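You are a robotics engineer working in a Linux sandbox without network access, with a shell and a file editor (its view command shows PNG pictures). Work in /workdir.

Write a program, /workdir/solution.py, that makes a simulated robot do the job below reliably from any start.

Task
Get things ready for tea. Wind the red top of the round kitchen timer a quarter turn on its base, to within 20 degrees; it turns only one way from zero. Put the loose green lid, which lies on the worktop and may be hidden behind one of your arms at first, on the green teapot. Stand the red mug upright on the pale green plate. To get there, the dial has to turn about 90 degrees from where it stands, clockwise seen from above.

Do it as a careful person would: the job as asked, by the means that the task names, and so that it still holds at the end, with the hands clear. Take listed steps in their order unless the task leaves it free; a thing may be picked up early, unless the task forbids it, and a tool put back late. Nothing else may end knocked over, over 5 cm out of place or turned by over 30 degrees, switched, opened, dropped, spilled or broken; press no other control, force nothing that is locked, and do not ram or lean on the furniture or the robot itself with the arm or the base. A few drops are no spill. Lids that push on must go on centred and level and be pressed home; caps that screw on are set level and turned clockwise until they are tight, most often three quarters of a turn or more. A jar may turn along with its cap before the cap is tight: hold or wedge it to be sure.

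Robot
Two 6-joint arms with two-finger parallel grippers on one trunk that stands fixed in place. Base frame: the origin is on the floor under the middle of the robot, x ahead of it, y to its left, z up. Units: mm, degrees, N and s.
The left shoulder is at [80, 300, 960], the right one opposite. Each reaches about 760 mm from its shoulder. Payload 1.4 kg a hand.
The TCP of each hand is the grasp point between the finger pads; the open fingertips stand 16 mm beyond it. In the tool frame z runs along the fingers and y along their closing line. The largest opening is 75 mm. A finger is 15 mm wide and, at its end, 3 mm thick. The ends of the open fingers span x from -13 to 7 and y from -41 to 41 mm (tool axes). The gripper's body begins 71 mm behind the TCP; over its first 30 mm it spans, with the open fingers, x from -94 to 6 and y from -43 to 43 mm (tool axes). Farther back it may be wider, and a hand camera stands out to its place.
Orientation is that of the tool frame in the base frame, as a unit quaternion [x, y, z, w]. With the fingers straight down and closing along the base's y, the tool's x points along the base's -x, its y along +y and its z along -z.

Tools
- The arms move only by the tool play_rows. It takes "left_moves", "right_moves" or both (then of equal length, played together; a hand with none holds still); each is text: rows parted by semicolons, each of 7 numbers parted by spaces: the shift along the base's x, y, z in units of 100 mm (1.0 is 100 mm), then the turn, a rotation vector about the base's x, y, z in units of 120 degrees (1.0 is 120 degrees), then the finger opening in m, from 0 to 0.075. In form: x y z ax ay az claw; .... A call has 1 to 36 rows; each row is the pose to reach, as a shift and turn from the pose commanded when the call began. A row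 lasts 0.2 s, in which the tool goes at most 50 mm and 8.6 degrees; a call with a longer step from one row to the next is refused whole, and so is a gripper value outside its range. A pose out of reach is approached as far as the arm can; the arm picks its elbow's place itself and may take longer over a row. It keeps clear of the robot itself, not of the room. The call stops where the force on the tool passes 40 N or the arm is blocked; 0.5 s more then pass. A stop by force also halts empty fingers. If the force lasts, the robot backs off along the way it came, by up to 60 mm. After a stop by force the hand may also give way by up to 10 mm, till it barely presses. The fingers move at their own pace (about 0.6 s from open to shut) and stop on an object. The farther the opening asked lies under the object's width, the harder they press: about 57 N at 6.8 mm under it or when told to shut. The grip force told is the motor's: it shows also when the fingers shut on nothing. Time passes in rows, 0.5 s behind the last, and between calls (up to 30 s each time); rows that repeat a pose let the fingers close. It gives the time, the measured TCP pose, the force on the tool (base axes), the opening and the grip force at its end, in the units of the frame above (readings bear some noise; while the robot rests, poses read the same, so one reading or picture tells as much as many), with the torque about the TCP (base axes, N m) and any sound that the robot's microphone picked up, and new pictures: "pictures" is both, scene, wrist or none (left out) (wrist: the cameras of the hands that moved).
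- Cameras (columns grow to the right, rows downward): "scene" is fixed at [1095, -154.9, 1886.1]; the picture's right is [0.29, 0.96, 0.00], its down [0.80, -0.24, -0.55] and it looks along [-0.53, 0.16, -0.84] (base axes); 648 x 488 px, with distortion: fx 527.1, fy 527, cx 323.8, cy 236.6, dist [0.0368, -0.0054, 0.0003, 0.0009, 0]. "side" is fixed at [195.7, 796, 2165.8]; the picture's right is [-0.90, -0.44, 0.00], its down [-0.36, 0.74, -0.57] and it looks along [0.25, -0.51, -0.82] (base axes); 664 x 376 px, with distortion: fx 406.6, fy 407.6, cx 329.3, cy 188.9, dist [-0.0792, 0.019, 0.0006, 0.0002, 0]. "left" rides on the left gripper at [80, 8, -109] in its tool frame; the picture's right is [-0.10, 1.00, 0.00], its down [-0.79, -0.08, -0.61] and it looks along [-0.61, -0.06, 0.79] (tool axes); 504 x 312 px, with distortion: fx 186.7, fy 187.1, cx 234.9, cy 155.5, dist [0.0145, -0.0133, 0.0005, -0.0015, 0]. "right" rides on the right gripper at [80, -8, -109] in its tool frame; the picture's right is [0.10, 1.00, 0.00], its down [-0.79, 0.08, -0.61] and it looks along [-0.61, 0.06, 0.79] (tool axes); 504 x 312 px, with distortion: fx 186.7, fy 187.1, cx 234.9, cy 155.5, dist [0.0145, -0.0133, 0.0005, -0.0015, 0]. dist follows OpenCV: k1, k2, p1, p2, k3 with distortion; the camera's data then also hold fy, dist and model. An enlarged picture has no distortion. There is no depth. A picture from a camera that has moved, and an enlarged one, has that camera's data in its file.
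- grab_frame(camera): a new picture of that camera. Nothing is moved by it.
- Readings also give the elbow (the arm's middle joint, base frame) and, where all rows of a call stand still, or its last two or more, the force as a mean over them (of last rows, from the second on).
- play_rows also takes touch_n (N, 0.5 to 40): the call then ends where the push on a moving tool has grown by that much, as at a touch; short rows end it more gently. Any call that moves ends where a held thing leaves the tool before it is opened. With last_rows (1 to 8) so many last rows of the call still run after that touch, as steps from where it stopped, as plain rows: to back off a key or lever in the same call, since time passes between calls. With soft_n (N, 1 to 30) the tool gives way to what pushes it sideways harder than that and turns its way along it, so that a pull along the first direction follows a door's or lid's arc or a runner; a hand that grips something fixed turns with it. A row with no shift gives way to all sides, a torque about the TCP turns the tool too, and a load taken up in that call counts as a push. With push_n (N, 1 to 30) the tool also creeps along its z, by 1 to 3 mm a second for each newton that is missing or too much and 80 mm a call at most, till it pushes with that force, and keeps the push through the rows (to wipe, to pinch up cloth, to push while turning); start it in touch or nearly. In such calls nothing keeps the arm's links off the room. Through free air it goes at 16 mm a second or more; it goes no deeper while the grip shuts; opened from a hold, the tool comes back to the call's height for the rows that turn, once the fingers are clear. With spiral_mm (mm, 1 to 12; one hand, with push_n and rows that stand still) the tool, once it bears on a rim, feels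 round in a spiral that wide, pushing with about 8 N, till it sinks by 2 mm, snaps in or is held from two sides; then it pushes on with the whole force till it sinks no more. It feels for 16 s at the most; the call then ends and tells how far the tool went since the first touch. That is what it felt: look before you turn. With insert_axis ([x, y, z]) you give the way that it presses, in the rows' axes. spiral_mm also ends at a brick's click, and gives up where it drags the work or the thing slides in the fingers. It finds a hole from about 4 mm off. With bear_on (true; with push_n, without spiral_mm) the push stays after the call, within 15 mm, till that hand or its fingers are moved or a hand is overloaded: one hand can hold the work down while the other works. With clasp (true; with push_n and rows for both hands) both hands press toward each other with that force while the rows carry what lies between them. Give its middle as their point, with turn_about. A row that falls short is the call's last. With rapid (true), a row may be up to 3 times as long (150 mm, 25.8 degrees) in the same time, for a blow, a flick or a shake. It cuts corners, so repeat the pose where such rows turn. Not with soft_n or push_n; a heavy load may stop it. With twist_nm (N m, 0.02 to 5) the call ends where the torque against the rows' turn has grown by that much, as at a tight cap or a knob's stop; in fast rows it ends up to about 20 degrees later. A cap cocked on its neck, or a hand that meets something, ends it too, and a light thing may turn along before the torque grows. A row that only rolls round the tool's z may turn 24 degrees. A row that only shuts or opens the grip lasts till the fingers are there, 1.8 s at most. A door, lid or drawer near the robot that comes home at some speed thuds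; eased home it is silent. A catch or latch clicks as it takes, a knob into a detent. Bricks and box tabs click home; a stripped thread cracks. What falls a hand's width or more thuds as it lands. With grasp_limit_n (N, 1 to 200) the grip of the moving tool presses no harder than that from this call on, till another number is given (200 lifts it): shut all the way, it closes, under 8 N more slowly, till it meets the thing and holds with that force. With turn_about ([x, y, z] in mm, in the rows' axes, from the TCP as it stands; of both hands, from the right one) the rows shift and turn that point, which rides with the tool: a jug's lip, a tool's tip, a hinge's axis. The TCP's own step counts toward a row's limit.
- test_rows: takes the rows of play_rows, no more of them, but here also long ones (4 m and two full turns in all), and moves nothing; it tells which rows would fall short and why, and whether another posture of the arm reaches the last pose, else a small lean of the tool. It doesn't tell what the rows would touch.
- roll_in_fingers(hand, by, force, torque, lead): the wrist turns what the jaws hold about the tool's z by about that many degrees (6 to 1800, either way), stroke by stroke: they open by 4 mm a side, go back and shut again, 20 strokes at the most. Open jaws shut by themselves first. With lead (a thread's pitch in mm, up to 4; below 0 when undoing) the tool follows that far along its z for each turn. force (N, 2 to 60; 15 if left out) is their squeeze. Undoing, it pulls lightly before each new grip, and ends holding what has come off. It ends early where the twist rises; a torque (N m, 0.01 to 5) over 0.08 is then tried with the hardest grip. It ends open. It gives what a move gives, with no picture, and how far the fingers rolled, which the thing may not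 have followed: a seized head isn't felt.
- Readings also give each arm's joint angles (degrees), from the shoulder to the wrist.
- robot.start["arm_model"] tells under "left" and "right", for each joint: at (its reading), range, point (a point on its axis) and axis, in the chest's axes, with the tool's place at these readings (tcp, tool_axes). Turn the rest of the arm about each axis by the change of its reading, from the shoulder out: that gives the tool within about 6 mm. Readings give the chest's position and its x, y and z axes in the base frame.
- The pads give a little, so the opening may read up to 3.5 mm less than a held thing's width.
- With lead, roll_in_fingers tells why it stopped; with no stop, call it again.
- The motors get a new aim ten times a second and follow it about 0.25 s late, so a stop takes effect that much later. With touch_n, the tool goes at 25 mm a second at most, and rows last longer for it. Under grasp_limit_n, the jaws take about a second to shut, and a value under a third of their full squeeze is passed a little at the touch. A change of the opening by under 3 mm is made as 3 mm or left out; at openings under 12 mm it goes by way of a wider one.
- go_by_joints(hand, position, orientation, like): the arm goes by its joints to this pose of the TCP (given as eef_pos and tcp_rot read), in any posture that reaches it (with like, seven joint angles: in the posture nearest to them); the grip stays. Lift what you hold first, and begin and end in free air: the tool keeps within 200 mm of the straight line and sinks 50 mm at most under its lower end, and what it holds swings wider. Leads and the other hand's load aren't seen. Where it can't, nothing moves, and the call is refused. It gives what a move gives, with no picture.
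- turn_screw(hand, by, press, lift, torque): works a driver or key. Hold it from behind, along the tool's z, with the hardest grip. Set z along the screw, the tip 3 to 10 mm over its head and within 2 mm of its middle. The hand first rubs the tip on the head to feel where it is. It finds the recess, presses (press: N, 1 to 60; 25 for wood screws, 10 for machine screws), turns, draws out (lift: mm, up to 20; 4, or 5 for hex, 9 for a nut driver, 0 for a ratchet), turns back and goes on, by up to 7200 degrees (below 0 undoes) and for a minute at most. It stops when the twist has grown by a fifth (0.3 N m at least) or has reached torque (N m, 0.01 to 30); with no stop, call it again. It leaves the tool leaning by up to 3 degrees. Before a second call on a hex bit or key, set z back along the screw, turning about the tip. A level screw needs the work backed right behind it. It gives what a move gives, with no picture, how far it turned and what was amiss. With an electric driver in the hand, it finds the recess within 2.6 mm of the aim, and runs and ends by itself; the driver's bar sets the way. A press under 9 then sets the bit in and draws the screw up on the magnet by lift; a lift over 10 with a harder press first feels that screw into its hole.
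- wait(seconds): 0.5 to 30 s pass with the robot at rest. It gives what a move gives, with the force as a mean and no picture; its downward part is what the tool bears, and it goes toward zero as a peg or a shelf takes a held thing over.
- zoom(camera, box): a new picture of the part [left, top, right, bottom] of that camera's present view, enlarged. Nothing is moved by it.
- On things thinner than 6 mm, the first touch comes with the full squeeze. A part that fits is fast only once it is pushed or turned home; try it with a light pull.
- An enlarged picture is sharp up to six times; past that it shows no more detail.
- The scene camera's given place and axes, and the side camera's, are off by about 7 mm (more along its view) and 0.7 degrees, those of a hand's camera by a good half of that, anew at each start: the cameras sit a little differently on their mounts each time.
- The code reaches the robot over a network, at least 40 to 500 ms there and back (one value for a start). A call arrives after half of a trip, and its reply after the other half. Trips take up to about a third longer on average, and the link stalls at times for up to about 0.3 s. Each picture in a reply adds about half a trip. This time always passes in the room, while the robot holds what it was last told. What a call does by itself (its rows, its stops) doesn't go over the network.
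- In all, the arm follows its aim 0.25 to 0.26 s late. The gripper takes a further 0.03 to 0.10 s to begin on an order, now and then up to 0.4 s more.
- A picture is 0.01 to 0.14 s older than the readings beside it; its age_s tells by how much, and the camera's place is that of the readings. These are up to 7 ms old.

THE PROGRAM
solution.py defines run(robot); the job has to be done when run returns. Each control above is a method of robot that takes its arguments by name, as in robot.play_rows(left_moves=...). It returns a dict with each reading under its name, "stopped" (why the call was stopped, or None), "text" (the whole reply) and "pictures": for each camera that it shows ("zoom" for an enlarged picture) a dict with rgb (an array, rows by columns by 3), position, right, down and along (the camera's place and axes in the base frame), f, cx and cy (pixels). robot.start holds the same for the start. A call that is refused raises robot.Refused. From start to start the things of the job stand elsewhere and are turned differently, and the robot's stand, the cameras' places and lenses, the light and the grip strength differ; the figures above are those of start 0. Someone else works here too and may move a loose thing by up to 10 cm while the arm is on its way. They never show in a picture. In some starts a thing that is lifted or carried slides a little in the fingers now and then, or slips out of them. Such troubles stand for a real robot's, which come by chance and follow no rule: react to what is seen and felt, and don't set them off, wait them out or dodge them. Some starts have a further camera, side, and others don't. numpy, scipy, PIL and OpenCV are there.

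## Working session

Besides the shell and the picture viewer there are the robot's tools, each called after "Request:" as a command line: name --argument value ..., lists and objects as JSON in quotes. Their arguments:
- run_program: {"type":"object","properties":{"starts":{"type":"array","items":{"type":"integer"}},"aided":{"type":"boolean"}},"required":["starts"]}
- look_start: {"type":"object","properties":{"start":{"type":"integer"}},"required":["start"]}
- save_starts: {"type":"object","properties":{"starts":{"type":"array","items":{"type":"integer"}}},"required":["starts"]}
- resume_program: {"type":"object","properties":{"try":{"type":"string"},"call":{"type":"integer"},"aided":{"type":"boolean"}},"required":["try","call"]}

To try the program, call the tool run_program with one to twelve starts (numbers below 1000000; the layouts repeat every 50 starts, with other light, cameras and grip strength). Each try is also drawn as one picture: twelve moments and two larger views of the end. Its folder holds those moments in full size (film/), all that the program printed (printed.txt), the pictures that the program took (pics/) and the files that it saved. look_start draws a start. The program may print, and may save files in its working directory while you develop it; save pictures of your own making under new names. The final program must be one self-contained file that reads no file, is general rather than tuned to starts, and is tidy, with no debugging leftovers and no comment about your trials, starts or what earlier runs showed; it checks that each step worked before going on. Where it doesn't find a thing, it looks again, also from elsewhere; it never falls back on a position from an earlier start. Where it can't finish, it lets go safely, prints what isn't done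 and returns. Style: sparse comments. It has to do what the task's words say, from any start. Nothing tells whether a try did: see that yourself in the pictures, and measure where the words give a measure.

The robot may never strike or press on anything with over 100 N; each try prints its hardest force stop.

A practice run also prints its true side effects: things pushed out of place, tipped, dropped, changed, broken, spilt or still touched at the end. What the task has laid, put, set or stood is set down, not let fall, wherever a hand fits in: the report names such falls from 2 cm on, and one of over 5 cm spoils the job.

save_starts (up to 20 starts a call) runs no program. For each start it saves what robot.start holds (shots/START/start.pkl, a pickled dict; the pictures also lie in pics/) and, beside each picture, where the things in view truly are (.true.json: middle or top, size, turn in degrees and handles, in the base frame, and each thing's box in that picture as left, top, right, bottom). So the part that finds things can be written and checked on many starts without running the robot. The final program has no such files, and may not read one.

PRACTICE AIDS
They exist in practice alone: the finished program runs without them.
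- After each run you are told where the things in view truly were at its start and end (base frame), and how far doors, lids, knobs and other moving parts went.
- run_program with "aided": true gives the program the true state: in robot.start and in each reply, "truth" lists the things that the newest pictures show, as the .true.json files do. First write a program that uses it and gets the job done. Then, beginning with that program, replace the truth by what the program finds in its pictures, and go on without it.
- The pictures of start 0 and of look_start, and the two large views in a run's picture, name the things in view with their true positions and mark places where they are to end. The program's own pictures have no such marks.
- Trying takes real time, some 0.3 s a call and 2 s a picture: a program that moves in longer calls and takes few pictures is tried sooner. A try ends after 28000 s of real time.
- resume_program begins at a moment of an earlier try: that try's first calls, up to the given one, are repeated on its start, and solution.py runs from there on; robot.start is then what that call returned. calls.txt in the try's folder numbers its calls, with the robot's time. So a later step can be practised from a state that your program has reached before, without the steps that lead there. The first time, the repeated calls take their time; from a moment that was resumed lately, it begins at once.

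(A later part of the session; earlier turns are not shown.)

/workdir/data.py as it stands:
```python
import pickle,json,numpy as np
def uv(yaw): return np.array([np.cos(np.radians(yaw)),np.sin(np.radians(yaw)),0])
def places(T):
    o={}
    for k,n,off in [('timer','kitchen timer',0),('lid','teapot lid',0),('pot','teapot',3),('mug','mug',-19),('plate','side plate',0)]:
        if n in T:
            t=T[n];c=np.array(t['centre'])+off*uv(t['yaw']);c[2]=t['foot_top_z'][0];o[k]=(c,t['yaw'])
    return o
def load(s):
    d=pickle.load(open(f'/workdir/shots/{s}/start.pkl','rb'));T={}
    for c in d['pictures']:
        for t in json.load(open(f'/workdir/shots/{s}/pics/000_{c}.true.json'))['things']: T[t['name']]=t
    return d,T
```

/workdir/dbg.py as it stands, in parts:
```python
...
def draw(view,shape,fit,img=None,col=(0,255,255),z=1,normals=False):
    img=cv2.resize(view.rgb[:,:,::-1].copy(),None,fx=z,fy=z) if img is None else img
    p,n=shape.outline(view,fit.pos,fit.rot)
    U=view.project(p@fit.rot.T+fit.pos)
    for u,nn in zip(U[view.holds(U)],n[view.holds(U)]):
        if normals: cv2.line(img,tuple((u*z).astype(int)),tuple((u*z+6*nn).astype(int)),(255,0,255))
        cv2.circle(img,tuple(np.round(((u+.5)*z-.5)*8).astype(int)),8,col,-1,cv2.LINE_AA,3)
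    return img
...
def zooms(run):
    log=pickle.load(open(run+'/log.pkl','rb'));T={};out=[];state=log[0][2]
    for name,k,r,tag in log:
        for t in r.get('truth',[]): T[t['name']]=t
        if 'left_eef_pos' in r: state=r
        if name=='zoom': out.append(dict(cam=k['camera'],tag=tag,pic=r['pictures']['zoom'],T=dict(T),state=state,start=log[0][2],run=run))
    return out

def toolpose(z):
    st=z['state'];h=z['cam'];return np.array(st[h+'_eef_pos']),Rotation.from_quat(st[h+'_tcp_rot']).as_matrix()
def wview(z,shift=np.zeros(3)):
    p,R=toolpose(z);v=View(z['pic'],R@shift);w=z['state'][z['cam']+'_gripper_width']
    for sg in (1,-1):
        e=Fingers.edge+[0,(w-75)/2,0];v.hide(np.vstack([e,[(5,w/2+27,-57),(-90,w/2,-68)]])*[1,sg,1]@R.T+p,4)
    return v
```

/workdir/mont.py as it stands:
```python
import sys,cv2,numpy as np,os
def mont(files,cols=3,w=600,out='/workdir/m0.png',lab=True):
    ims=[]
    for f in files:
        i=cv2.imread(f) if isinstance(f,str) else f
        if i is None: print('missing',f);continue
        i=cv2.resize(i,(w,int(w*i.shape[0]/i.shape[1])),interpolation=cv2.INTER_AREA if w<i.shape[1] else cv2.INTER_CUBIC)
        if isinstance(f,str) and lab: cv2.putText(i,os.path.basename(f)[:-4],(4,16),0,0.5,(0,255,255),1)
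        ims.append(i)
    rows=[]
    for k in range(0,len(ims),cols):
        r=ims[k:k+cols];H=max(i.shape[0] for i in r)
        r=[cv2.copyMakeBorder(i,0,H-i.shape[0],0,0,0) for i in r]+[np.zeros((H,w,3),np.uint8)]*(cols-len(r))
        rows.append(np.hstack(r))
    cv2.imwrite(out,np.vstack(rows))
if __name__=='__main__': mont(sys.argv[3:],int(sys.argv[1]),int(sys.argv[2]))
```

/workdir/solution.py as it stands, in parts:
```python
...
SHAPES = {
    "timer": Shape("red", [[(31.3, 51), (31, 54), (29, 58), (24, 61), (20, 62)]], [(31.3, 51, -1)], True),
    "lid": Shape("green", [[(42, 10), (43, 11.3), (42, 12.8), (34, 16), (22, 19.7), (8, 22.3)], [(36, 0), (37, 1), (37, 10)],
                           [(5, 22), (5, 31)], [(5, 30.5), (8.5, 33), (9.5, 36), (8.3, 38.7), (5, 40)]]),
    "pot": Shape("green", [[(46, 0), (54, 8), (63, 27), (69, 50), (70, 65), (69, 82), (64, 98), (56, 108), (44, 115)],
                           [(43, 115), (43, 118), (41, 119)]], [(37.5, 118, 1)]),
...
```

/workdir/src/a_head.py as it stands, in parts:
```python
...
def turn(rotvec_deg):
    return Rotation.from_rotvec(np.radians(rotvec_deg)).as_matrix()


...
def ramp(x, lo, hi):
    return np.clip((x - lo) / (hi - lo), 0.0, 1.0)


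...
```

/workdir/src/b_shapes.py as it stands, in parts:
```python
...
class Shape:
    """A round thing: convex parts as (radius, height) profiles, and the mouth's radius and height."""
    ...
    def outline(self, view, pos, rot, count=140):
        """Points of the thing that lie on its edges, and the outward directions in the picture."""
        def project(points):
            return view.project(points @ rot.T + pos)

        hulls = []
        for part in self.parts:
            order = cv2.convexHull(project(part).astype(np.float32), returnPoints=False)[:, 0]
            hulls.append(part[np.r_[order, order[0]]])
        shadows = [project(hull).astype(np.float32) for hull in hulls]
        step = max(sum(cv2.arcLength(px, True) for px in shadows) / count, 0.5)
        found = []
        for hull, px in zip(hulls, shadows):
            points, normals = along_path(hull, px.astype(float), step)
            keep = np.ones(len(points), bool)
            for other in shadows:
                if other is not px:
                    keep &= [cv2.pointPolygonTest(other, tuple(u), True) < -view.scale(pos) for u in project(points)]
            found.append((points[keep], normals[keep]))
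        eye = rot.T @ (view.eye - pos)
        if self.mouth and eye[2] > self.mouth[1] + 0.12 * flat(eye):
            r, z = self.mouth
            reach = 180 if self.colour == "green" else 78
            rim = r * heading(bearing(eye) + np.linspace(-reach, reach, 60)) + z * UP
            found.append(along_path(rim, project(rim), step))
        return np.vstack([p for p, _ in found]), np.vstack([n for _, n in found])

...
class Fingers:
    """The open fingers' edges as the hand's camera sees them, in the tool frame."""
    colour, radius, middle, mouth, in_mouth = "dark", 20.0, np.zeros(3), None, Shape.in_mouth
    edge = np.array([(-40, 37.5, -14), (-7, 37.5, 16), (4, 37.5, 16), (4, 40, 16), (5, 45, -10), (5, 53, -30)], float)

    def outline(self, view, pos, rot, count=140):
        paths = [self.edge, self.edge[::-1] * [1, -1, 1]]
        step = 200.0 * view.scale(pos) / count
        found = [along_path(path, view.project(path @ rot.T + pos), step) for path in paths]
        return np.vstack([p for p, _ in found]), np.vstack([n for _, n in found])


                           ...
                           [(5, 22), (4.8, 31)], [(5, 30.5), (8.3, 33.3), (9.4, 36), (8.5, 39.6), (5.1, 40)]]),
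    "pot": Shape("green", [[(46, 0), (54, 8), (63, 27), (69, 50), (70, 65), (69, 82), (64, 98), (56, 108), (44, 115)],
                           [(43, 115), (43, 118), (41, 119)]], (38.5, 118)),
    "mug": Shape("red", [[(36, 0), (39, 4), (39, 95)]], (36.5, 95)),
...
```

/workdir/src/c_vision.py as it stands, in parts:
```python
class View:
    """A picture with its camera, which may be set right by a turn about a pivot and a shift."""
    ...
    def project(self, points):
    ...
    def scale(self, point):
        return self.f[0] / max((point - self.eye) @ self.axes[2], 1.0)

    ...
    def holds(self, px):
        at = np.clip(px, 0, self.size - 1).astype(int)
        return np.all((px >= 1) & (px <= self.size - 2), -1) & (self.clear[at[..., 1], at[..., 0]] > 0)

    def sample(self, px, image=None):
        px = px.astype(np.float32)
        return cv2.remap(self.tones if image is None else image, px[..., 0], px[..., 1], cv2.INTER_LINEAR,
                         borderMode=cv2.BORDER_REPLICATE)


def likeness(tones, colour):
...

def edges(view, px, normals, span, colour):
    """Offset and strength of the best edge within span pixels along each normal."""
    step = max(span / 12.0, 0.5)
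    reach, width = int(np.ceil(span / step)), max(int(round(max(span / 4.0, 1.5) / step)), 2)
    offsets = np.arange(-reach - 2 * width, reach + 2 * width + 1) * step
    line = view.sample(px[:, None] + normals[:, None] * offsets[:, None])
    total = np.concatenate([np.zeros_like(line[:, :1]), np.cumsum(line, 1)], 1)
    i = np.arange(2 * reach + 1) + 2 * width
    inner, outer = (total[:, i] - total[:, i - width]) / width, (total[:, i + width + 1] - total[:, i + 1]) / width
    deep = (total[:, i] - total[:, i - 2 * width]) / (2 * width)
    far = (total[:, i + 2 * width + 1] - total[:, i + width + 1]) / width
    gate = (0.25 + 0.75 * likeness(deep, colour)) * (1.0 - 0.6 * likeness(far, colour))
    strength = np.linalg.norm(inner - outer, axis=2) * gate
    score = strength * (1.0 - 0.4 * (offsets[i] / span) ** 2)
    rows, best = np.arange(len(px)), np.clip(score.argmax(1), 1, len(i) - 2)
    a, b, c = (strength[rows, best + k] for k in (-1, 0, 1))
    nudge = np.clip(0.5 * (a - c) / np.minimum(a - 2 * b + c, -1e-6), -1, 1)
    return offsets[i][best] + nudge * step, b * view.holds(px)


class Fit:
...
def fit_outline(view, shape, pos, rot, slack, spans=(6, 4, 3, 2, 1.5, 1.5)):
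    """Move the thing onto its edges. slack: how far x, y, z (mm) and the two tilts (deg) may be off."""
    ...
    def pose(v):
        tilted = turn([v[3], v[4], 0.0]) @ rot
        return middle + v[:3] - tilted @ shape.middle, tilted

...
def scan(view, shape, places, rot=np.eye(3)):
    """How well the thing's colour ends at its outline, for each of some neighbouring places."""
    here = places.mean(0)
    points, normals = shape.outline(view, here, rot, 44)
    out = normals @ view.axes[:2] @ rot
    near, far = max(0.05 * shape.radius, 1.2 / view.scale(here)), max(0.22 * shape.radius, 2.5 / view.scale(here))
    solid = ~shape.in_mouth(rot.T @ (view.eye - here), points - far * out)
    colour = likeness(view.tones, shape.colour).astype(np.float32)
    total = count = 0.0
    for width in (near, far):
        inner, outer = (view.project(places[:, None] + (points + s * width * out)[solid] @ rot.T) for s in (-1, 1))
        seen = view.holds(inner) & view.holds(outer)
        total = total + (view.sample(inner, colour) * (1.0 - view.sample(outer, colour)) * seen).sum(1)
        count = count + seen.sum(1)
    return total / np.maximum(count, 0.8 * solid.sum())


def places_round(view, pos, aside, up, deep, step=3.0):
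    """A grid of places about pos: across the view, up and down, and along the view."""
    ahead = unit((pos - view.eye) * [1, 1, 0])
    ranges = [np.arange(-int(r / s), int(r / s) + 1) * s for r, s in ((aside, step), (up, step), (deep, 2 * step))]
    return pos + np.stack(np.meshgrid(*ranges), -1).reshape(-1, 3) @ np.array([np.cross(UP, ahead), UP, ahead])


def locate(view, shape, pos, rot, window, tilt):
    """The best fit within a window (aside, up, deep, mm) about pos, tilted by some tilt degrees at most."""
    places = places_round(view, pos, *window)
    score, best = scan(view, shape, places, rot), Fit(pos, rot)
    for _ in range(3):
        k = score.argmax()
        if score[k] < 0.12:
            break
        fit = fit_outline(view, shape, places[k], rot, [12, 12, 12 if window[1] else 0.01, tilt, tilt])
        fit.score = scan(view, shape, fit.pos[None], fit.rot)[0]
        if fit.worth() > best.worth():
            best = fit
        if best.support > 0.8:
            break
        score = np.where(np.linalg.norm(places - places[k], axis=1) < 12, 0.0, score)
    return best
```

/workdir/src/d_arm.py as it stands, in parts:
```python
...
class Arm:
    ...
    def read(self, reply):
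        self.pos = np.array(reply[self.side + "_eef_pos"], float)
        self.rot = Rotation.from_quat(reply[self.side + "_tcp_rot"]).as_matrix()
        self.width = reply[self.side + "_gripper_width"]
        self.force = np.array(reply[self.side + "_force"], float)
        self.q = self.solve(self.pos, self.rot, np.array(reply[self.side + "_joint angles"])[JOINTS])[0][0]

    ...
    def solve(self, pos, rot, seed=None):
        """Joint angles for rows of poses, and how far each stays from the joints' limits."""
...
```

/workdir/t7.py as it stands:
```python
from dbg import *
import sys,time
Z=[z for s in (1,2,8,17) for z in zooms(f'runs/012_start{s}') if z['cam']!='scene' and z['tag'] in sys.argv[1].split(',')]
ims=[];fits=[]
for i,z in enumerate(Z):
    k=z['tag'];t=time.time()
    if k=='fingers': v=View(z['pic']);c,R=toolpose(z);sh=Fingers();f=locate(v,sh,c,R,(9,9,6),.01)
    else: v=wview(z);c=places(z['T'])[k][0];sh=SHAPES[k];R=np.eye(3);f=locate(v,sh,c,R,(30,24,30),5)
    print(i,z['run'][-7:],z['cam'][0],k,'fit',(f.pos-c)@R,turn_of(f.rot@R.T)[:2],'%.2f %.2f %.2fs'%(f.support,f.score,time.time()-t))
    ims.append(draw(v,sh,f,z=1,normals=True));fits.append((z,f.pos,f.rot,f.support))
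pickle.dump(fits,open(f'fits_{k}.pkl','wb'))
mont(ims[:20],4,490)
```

View /workdir/m0.png

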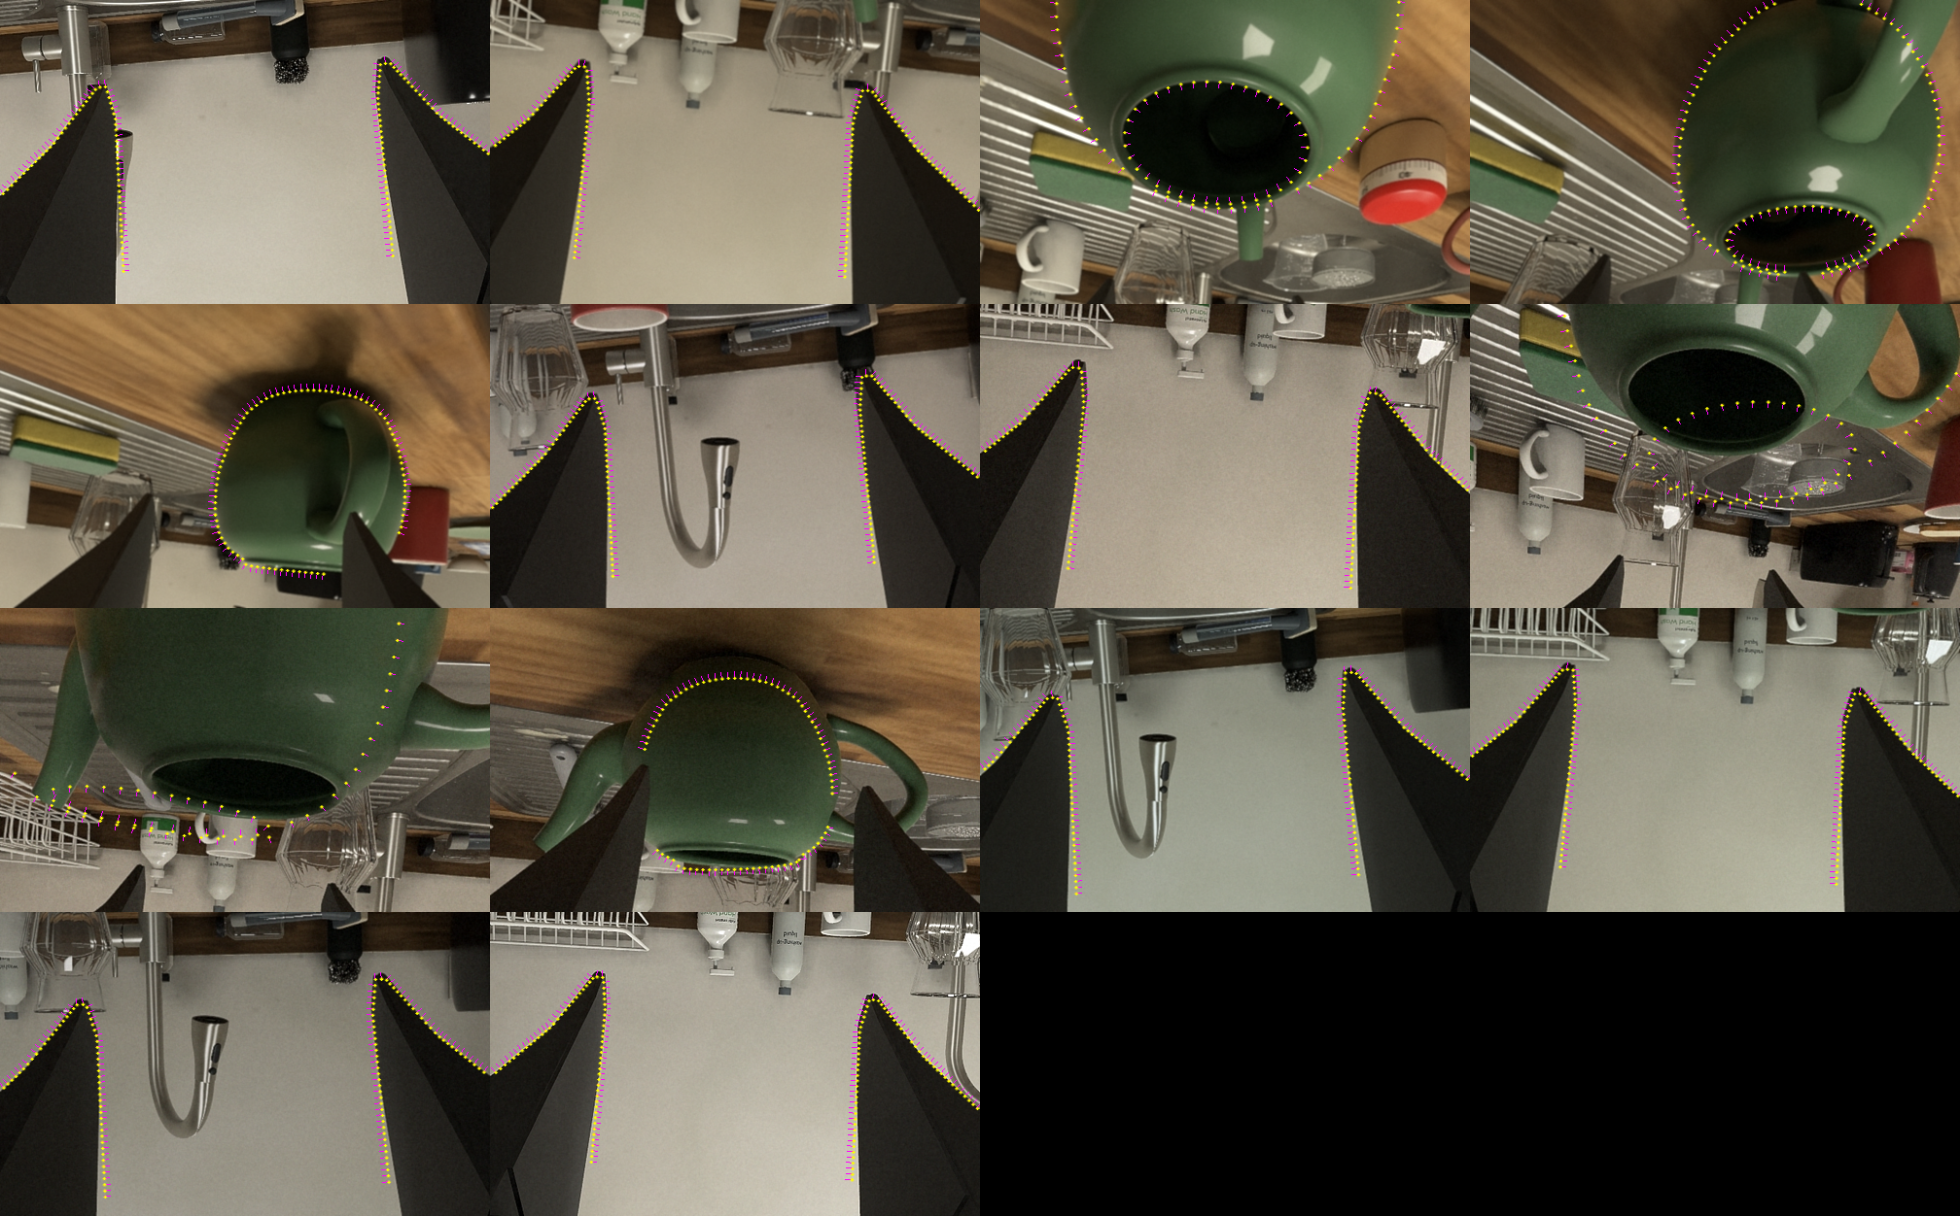

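```bash
cd /workdir && cat > t8.py <<'E'
from dbg import *
Z=[z for s in (1,2) for z in zooms(f'runs/012_start{s}') if z['tag']=='pot']
ims=[]
for z in Z:
    v=View(z['pic']);L=likeness(v.tones,'green');c=places(z['T'])['pot'][0]
    im=cv2.cvtColor((L*200).astype(np.uint8),cv2.COLOR_GRAY2BGR);ims.append(draw(v,SHAPES['pot'],Fit(c),im))
    g=places_round(v,c,30,24,30);sc=scan(v,SHAPES['pot'],g);print(sc.max(),g[sc.argmax()]-c,scan(v,SHAPES['pot'],c[None]))
mont(ims,4,490)
E
python3 t8.py
```

```text
0.4220348729027642 [-26.95  -6.22 -24.  ] [0.24]
0.4457420349121094 [14.79 10.69 -6.  ] [0.3]
0.7038271767752511 [ 2.86  5.28 -3.  ] [0.63]
0.7386199235916138 [9.28 8.18 3.  ] [0.46]
0.43291764789157444 [ -9.01  11.99 -21.  ] [0.27]
0.4227902961499763 [-19.62  23.47  15.  ] [0.16]
0.5551091432571411 [-32.1  -17.62  21.  ] [0.32]
0.5865993964962843 [29.13  7.76 -3.  ] [0.44]
```

View /workdir/m0.png

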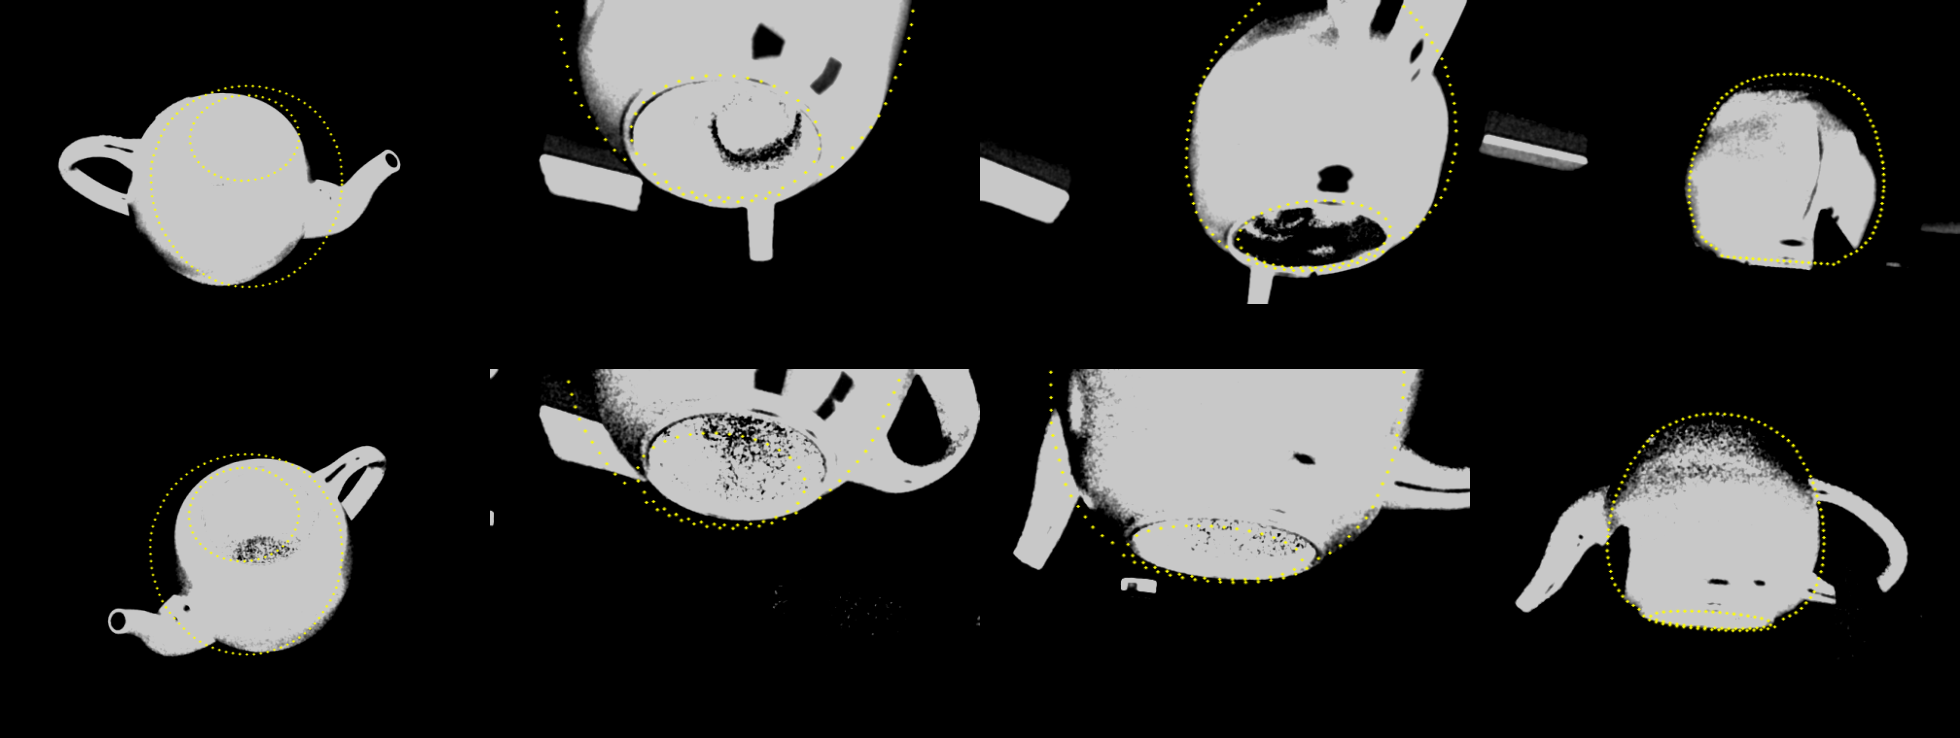

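```bash
cd /workdir && python3 - <<'E'
s=open('/workdir/src/c_vision.py').read()
s=s.replace('''def edges(''','''def beyond(inner, outer, colour):
    """Whether the outer tones lie off the thing: of another colour, or in a dark hollow of a green one."""
    hollow = ramp(inner[..., 2] - outer[..., 2], 0.2, 0.4) if colour == "green" else 0.0
    return np.maximum(1.0 - likeness(outer, colour), hollow)


def edges(''')
s=s.replace("(1.0 - 0.6 * likeness(far, colour))","(0.4 + 0.6 * beyond(deep, far, colour))")
s=s.replace("    colour = likeness(view.tones, shape.colour).astype(np.float32)\n","")
s=s.replace("        total = total + (view.sample(inner, colour) * (1.0 - view.sample(outer, colour)) * seen).sum(1)\n",
"        inner, outer = view.sample(inner), view.sample(outer)\n        total = total + (likeness(inner, shape.colour) * beyond(inner, outer, shape.colour) * seen).sum(1)\n")
s=s.replace('''    def sample(self, px, image=None):
        px = px.astype(np.float32)
        return cv2.remap(self.tones if image is None else image, px[..., 0], px[..., 1], cv2.INTER_LINEAR,
                         borderMode=cv2.BORDER_REPLICATE)''','''    def sample(self, px):
        px = px.astype(np.float32)
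        return cv2.remap(self.tones, px[..., 0], px[..., 1], cv2.INTER_LINEAR, borderMode=cv2.BORDER_REPLICATE)''')
open('/workdir/src/c_vision.py','w').write(s)
E
cat > prof.py <<'E'
from dbg import *
import sys
from scipy.spatial import cKDTree
def refit(mk,x0,fixed,V,P,slack,iters=5,prior=3.,pw=.02,spans=(2.5,1.5)):
    x=x0.copy()
    def dist(v,s,pose,pts,nn):
        p,nr=s.outline(v,*pose,count=500);u=v.project(p@pose[1].T+pose[0])
        i=cKDTree(np.c_[u,15*nr]).query(np.c_[pts,15*nn])[1];return ((pts-u[i])*nr[i]).sum(1)/v.scale(pose[0])
    P0=list(P)
    for it in range(iters):
        s=mk(x);Hs=np.diag(np.where(np.isin(np.arange(len(x)),fixed),1e5,prior));g=Hs@(x0-x);sup=[]
        for i,v in enumerate(V):
            f=fit_outline(v,s,*P[i],slack,[3,2,1.5,1.5]);P[i]=(f.pos,f.rot);sup.append(f.support)
            p,nr=s.outline(v,*P[i],count=250);u=v.project(p@f.rot.T+f.pos);ok=v.holds(u)
            u,nr=u[ok],nr[ok]
            o,st=edges(v,u,nr,(spans[0] if it<2 else spans[1])*v.scale(f.pos),s.colour);pts=u+nr*o[:,None]
            r0=dist(v,s,P[i],pts,nr);w=ramp(st,.02,.12)/(1+(r0/(1.5 if it<2 else .6))**2)**2
            Jx=np.stack([(dist(v,mk(x+.3*e),P[i],pts,nr)-r0)/.3 for e in np.eye(len(x))],1).clip(-2,2)
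            Jp=np.stack([(dist(v,s,(f.pos+.3*e[:3],turn([.3*e[3],.3*e[4],0])@f.rot),pts,nr)-r0)/.3 for e in np.eye(5)],1).clip(-3,3)
            A=(Jp.T*w)@Jp+np.diag([pw]*3+[pw if slack[3]>1 else 1e5]*2);B=(Jp.T*w)@Jx;S=np.linalg.solve(A,np.c_[B,Jp.T@(w*r0)])
            Hs+=(Jx.T*w)@Jx-B.T@S[:,:-1];g-=Jx.T@(w*r0)-B.T@S[:,-1]
        x+=np.linalg.solve(Hs,g);print(it,np.mean(sup).round(2),end=' ')
    return x,P
if __name__=='__main__':
    k=sys.argv[1];fits=[f for f in pickle.load(open(f'fits_{k}.pkl','rb')) if f[3]>float(sys.argv[2])];P=[(f[1],f[2]) for f in fits]
    if k=='fingers':
        def mk(x): s=Fingers();s.edge=x.reshape(-1,3);return s
        x,P=refit(mk,Fingers.edge.ravel().copy(),eval(sys.argv[3]),[View(f[0]['pic']) for f in fits],P,[20,20,20,.01,.01],8,.3)
        D=np.array([(p-toolpose(f[0])[0])@r for f,(p,r) in zip(fits,P)]);print(x.reshape(-1,3).round(1).tolist(),D,D.mean(0))
    else:
        sh=SHAPES[k];sizes=[len(p) for p in sh.profiles];n=2*sum(sizes)
        def mk(x): return Shape(sh.colour,[p.tolist() for p in np.split(x[:n].reshape(-1,2),np.cumsum(sizes)[:-1])],tuple(x[n:]) if sh.mouth else None)
        x,P=refit(mk,np.r_[np.vstack(sh.profiles).ravel(),sh.mouth or []].astype(float),eval(sys.argv[3]),[wview(f[0]) for f in fits],P,[20,20,20,5,5],6,1.5)
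        s=mk(x);print([[tuple(np.round(v,1).tolist()) for v in p] for p in s.profiles],np.round(x[n:],1))
E
python3 t7.py fingers >/dev/null; python3 prof.py fingers 0.3 "[1,4,5,7,8,11,12,15]"; python3 t7.py pot;  python3 prof.py pot 0.3 "[1,8,9,23]"
```

```text
0 0.7 1 0.98 2 0.98 3 0.98 4 0.98 5 0.98 6 0.98 7 0.98 [[-33.6, 37.5, -18.8], [-7.7, 37.5, 16.0], [4.3, 37.5, 16.0], [4.9, 39.8, 16.0], [5.0, 44.5, -10.6], [5.0, 52.8, -30.1]] [[ 1.45  1.98 -1.21]
 [ 0.65 -0.59 -3.01]
 [-3.24  0.59  2.35]
 [ 4.29  2.07 -8.3 ]
 [ 4.86 -4.9  -7.75]
 [ 2.79  1.45 -4.05]
 [ 5.34 -0.53 -8.7 ]
 [-2.    2.76  2.17]] [ 1.77  0.35 -3.56]
0 _start1 r pot fit [5.41 6.18 0.56] [ 2.09 -1.22] 0.56 0.64 0.09s
1 _start1 r pot fit [3.49 7.41 0.1 ] [1.68 0.25] 0.51 0.71 0.09s
2 _start1 r pot fit [4.99 3.66 4.9 ] [0.63 1.79] 0.59 0.77 0.08s
3 _start2 r pot fit [  7.35  23.72 -13.41] [ 3.36 -0.98] 0.61 0.54 0.09s
4 _start2 r pot fit [ 0.69  5.43 -1.93] [ 0.37 -0.36] 0.54 0.53 0.09s
5 _start2 r pot fit [ 3.21 -2.36 -1.37] [-1.31  2.12] 0.54 0.60 0.09s
0 0.57 1 0.61 2 0.61 3 0.61 4 0.62 5 0.63 [[(45.8, 0.0), (53.4, 8.2), (63.3, 26.9), (69.4, 50.0), (70.0, 65.0), (68.6, 81.8), (63.4, 98.1), (56.3, 107.9), (43.9, 114.8)], [(42.9, 114.9), (42.9, 117.8), (41.0, 119.0)]] [ 39.6 117.5]
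```

View /workdir/m0.png

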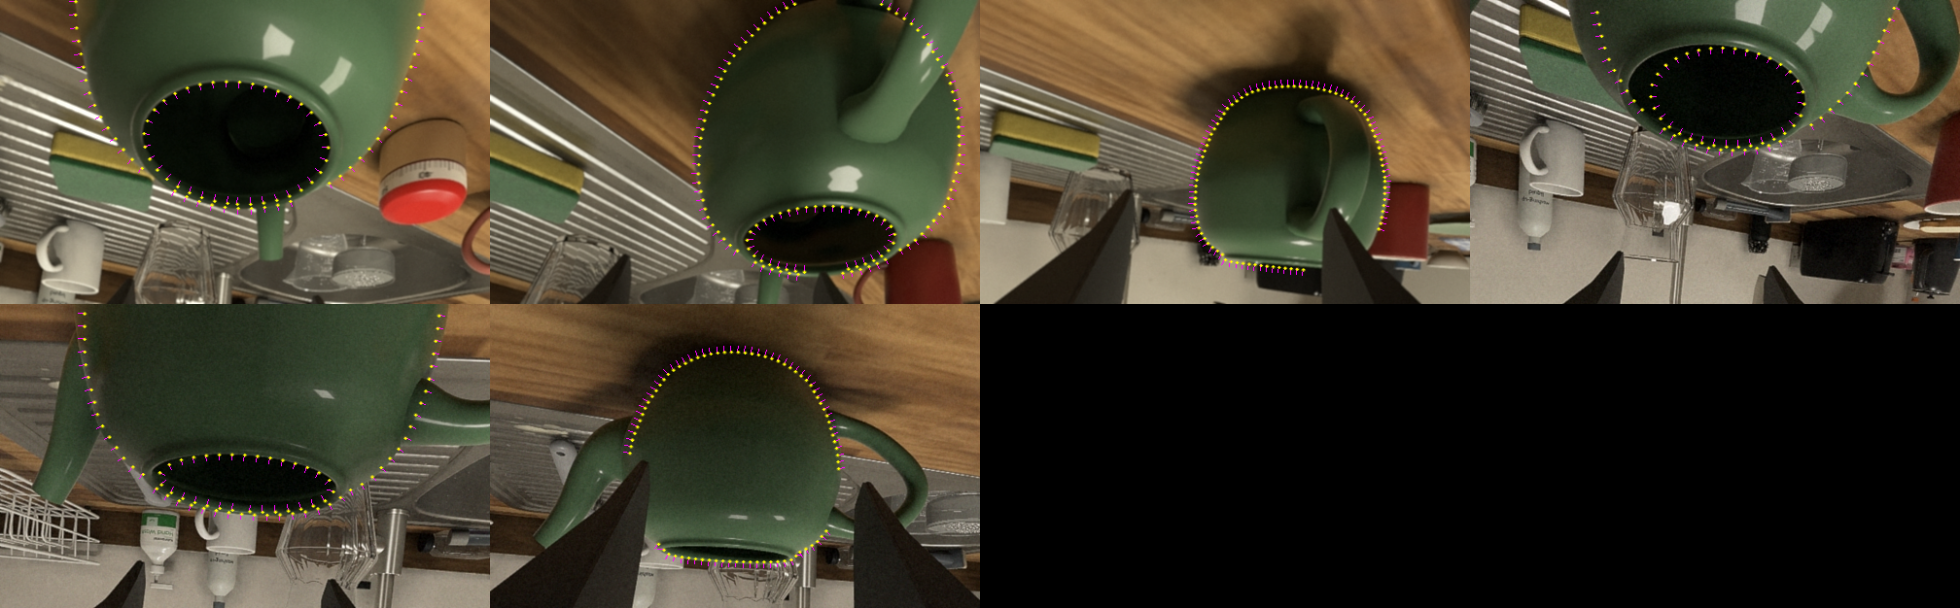

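```bash
cd /workdir && python3 - <<'E'
s=open('/workdir/src/b_shapes.py').read()
s=s.replace("[(-40, 37.5, -14), (-7, 37.5, 16), (4, 37.5, 16), (4, 40, 16), (5, 45, -10), (5, 53, -30)]","[(-33.6, 37.5, -18.8), (-7.7, 37.5, 16), (4.3, 37.5, 16), (4.9, 39.8, 16), (5, 44.5, -10.6), (5, 52.8, -30)]")
s=s.replace("step = max(sum(cv2.arcLength(px, True) for px in shadows) / count, 0.5)","step = np.clip(sum(cv2.arcLength(px, True) for px in shadows), 0.5 * count, 1100) / count")
s=s.replace("(38.5, 118)","(39.6, 117.5)").replace("(46, 0), (54, 8), (63, 27), (69, 50), (70, 65), (69, 82), (64, 98), (56, 108), (44, 115)","(46, 0), (53.4, 8), (63.3, 27), (69.4, 50), (70, 65), (68.6, 82), (63.4, 98), (56.3, 108), (44, 115)")
open('/workdir/src/b_shapes.py','w').write(s)
s=open('/workdir/src/c_vision.py').read()
s=s.replace('''[12, 12, 12 if window[1] else 0.01, tilt, tilt])''','''[15, 15, 15 if window[1] else 0.01, tilt, tilt],
                          np.r_[0.16 * shape.radius, 0.12 * shape.radius, 0.08 * shape.radius, 3, 2, 1.5, 1.5])''')
open('/workdir/src/c_vision.py','w').write(s)
E
cat > t9.py <<'E'
from dbg import *
D=[];ims=[]
for s in range(40):
    d,T=load(s)
    for h in ('left','right'):
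        z=dict(state=d,cam=h);p,R=toolpose(z);v=View(d['pictures'][h]);f=locate(v,Fingers(),p,R,(9,9,12),.01)
        if f.support>.8: D.append((f.pos-p)@R*[1,1 if h=='left' else -1,1])
        if s<4: ims.append(draw(v,Fingers(),f,z=3)[200:700,400:1100])
D=np.array(D);print(len(D),D.mean(0),np.median(D,0),D.std(0));mont(ims,4,480)
E
python3 t9.py;python3 t7.py pot,timer,mug,plate
```

```text
80 [ 2.39 -0.11 -2.95] [ 2.48 -0.06 -3.2 ] [3.75 2.56 4.31]
0 _start1 l plate fit [3.65 4.34 6.61] [ 0.62 -2.14] 1.00 1.00 0.09s
1 _start1 l plate fit [3.53 6.92 3.98] [ 1.24 -1.3 ] 1.00 1.00 0.07s
2 _start1 l plate fit [4.28 6.54 5.88] [ 1.23 -1.54] 1.00 0.99 0.08s
3 _start1 l mug fit [ 5.96 -5.93  6.14] [-1.94 -2.01] 0.81 0.79 0.10s
4 _start1 l mug fit [ 7.29 -5.75  7.03] [-1.97 -3.47] 0.55 0.85 0.09s
5 _start1 l mug fit [ 6.08 -4.36  6.67] [-1.13 -3.43] 0.71 0.86 0.08s
6 _start1 l timer fit [ 5.36 -4.55  5.83] [-1.47 -1.55] 0.99 1.00 0.07s
7 _start1 l timer fit [ 4.91 -7.02  6.91] [-1.67 -2.13] 0.96 0.93 0.07s
8 _start1 l timer fit [ 3.69 -5.45  8.76] [-1.63 -2.85] 0.99 1.00 0.07s
9 _start1 r timer fit [3.21 9.15 3.99] [ 2.91 -0.35] 1.00 1.00 0.07s
10 _start1 r timer fit [5.93 8.28 4.22] [ 3.12 -0.88] 1.00 1.00 0.07s
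11 _start1 r timer fit [8.19 1.53 5.86] [ 2.71 -2.39] 0.94 1.00 0.07s
12 _start1 r pot fit [ 6.42  6.98 -0.21] [ 1.97 -0.76] 0.69 0.68 0.15s
13 _start1 r pot fit [4.16 7.07 0.16] [1.04 0.39] 0.63 0.73 0.11s
14 _start1 r pot fit [7.13 6.06 4.88] [2.6  0.55] 0.66 0.77 0.08s
15 _start2 l plate fit [13.26  8.07  9.22] [ 0.04 -2.62] 1.00 0.83 0.07s
16 _start2 l plate fit [11.62  7.77 14.93] [ 0.18 -3.06] 0.99 0.93 0.07s
17 _start2 l plate fit [11.65  7.8  10.63] [-0.66 -3.92] 0.86 0.97 0.07s
18 _start2 l mug fit [12.32 -7.53 14.92] [-2.19 -3.54] 0.63 0.82 0.10s
19 _start2 l mug fit [13.8  -6.05 13.72] [-2.49 -3.54] 0.52 0.79 0.08s
20 _start2 l mug fit [12.01  1.64  7.71] [-1.51 -1.85] 0.52 0.68 0.08s
21 _start2 l timer fit [  8.11 -10.87   8.83] [-1.82 -1.9 ] 1.00 1.00 0.07s
22 _start2 l timer fit [ 13.24 -10.23   9.51] [-2.32 -2.3 ] 1.00 1.00 0.07s
23 _start2 l timer fit [20.65 -9.7  20.63] [-3.26 -4.66] 0.86 0.99 0.06s
24 _start2 r pot fit [-6.05  6.26 -4.71] [0.75 1.12] 0.77 0.44 0.13s
25 _start2 r pot fit [ 3.58  5.46 -2.53] [ 0.48 -0.1 ] 0.57 0.54 0.13s
26 _start2 r pot fit [ 3.3  -2.36 -1.42] [-1.29  2.03] 0.50 0.60 0.09s
27 _start8 l plate fit [ 2.95 -4.9   3.94] [-0.2  -1.17] 0.84 0.97 0.07s
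28 _start8 l plate fit [-1.64 -2.99 10.89] [ 0.22 -2.65] 1.00 0.97 0.07s
29 _start8 l plate fit [-1.14 -6.4  11.37] [ 1.09 -1.96] 0.92 0.97 0.07s
30 _start8 l mug fit [-5.75 -5.06  7.71] [-1.33 -1.8 ] 0.50 0.70 0.10s
31 _start8 l mug fit [ -4.27 -10.28   7.91] [-2.52 -2.47] 0.46 0.74 0.08s
32 _start8 l mug fit [ -0.15 -12.35   6.68] [-0.95 -2.57] 0.79 0.94 0.08s
33 _start8 l timer fit [-3.28 -8.09  4.25] [-1.09 -1.01] 1.00 1.00 0.07s
34 _start8 l timer fit [-1.78 -6.76  5.17] [-1.42 -1.58] 0.98 0.92 0.07s
35 _start8 l timer fit [  6.62 -12.45  10.94] [-2.19 -3.4 ] 0.87 0.98 0.07s
36 start17 l plate fit [-3.87  7.13  3.02] [ 2.82 -0.18] 1.00 0.90 0.07s
37 start17 l plate fit [-1.91  6.64  2.31] [ 2.61 -1.59] 0.97 0.96 0.07s
38 start17 l plate fit [-4.65 -1.46  2.93] [ 2.7  -0.46] 1.00 0.84 0.07s
39 start17 l mug fit [ 0.2  10.93  2.45] [ 2.59 -2.16] 0.56 0.63 0.11s
40 start17 l mug fit [-6.88  6.89  1.94] [ 3.42 -0.29] 0.66 0.80 0.09s
41 start17 l mug fit [1.78 3.   2.87] [ 2.13 -4.11] 0.86 0.94 0.07s
42 start17 l timer fit [-4.23  5.44 -0.13] [ 3.14 -0.43] 0.98 0.82 0.07s
43 start17 l timer fit [-3.19  4.66  1.22] [2.85 0.66] 0.94 0.84 0.07s
44 start17 l timer fit [-0.05 -3.3   1.57] [ 2.68 -0.77] 0.97 0.72 0.07s
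```

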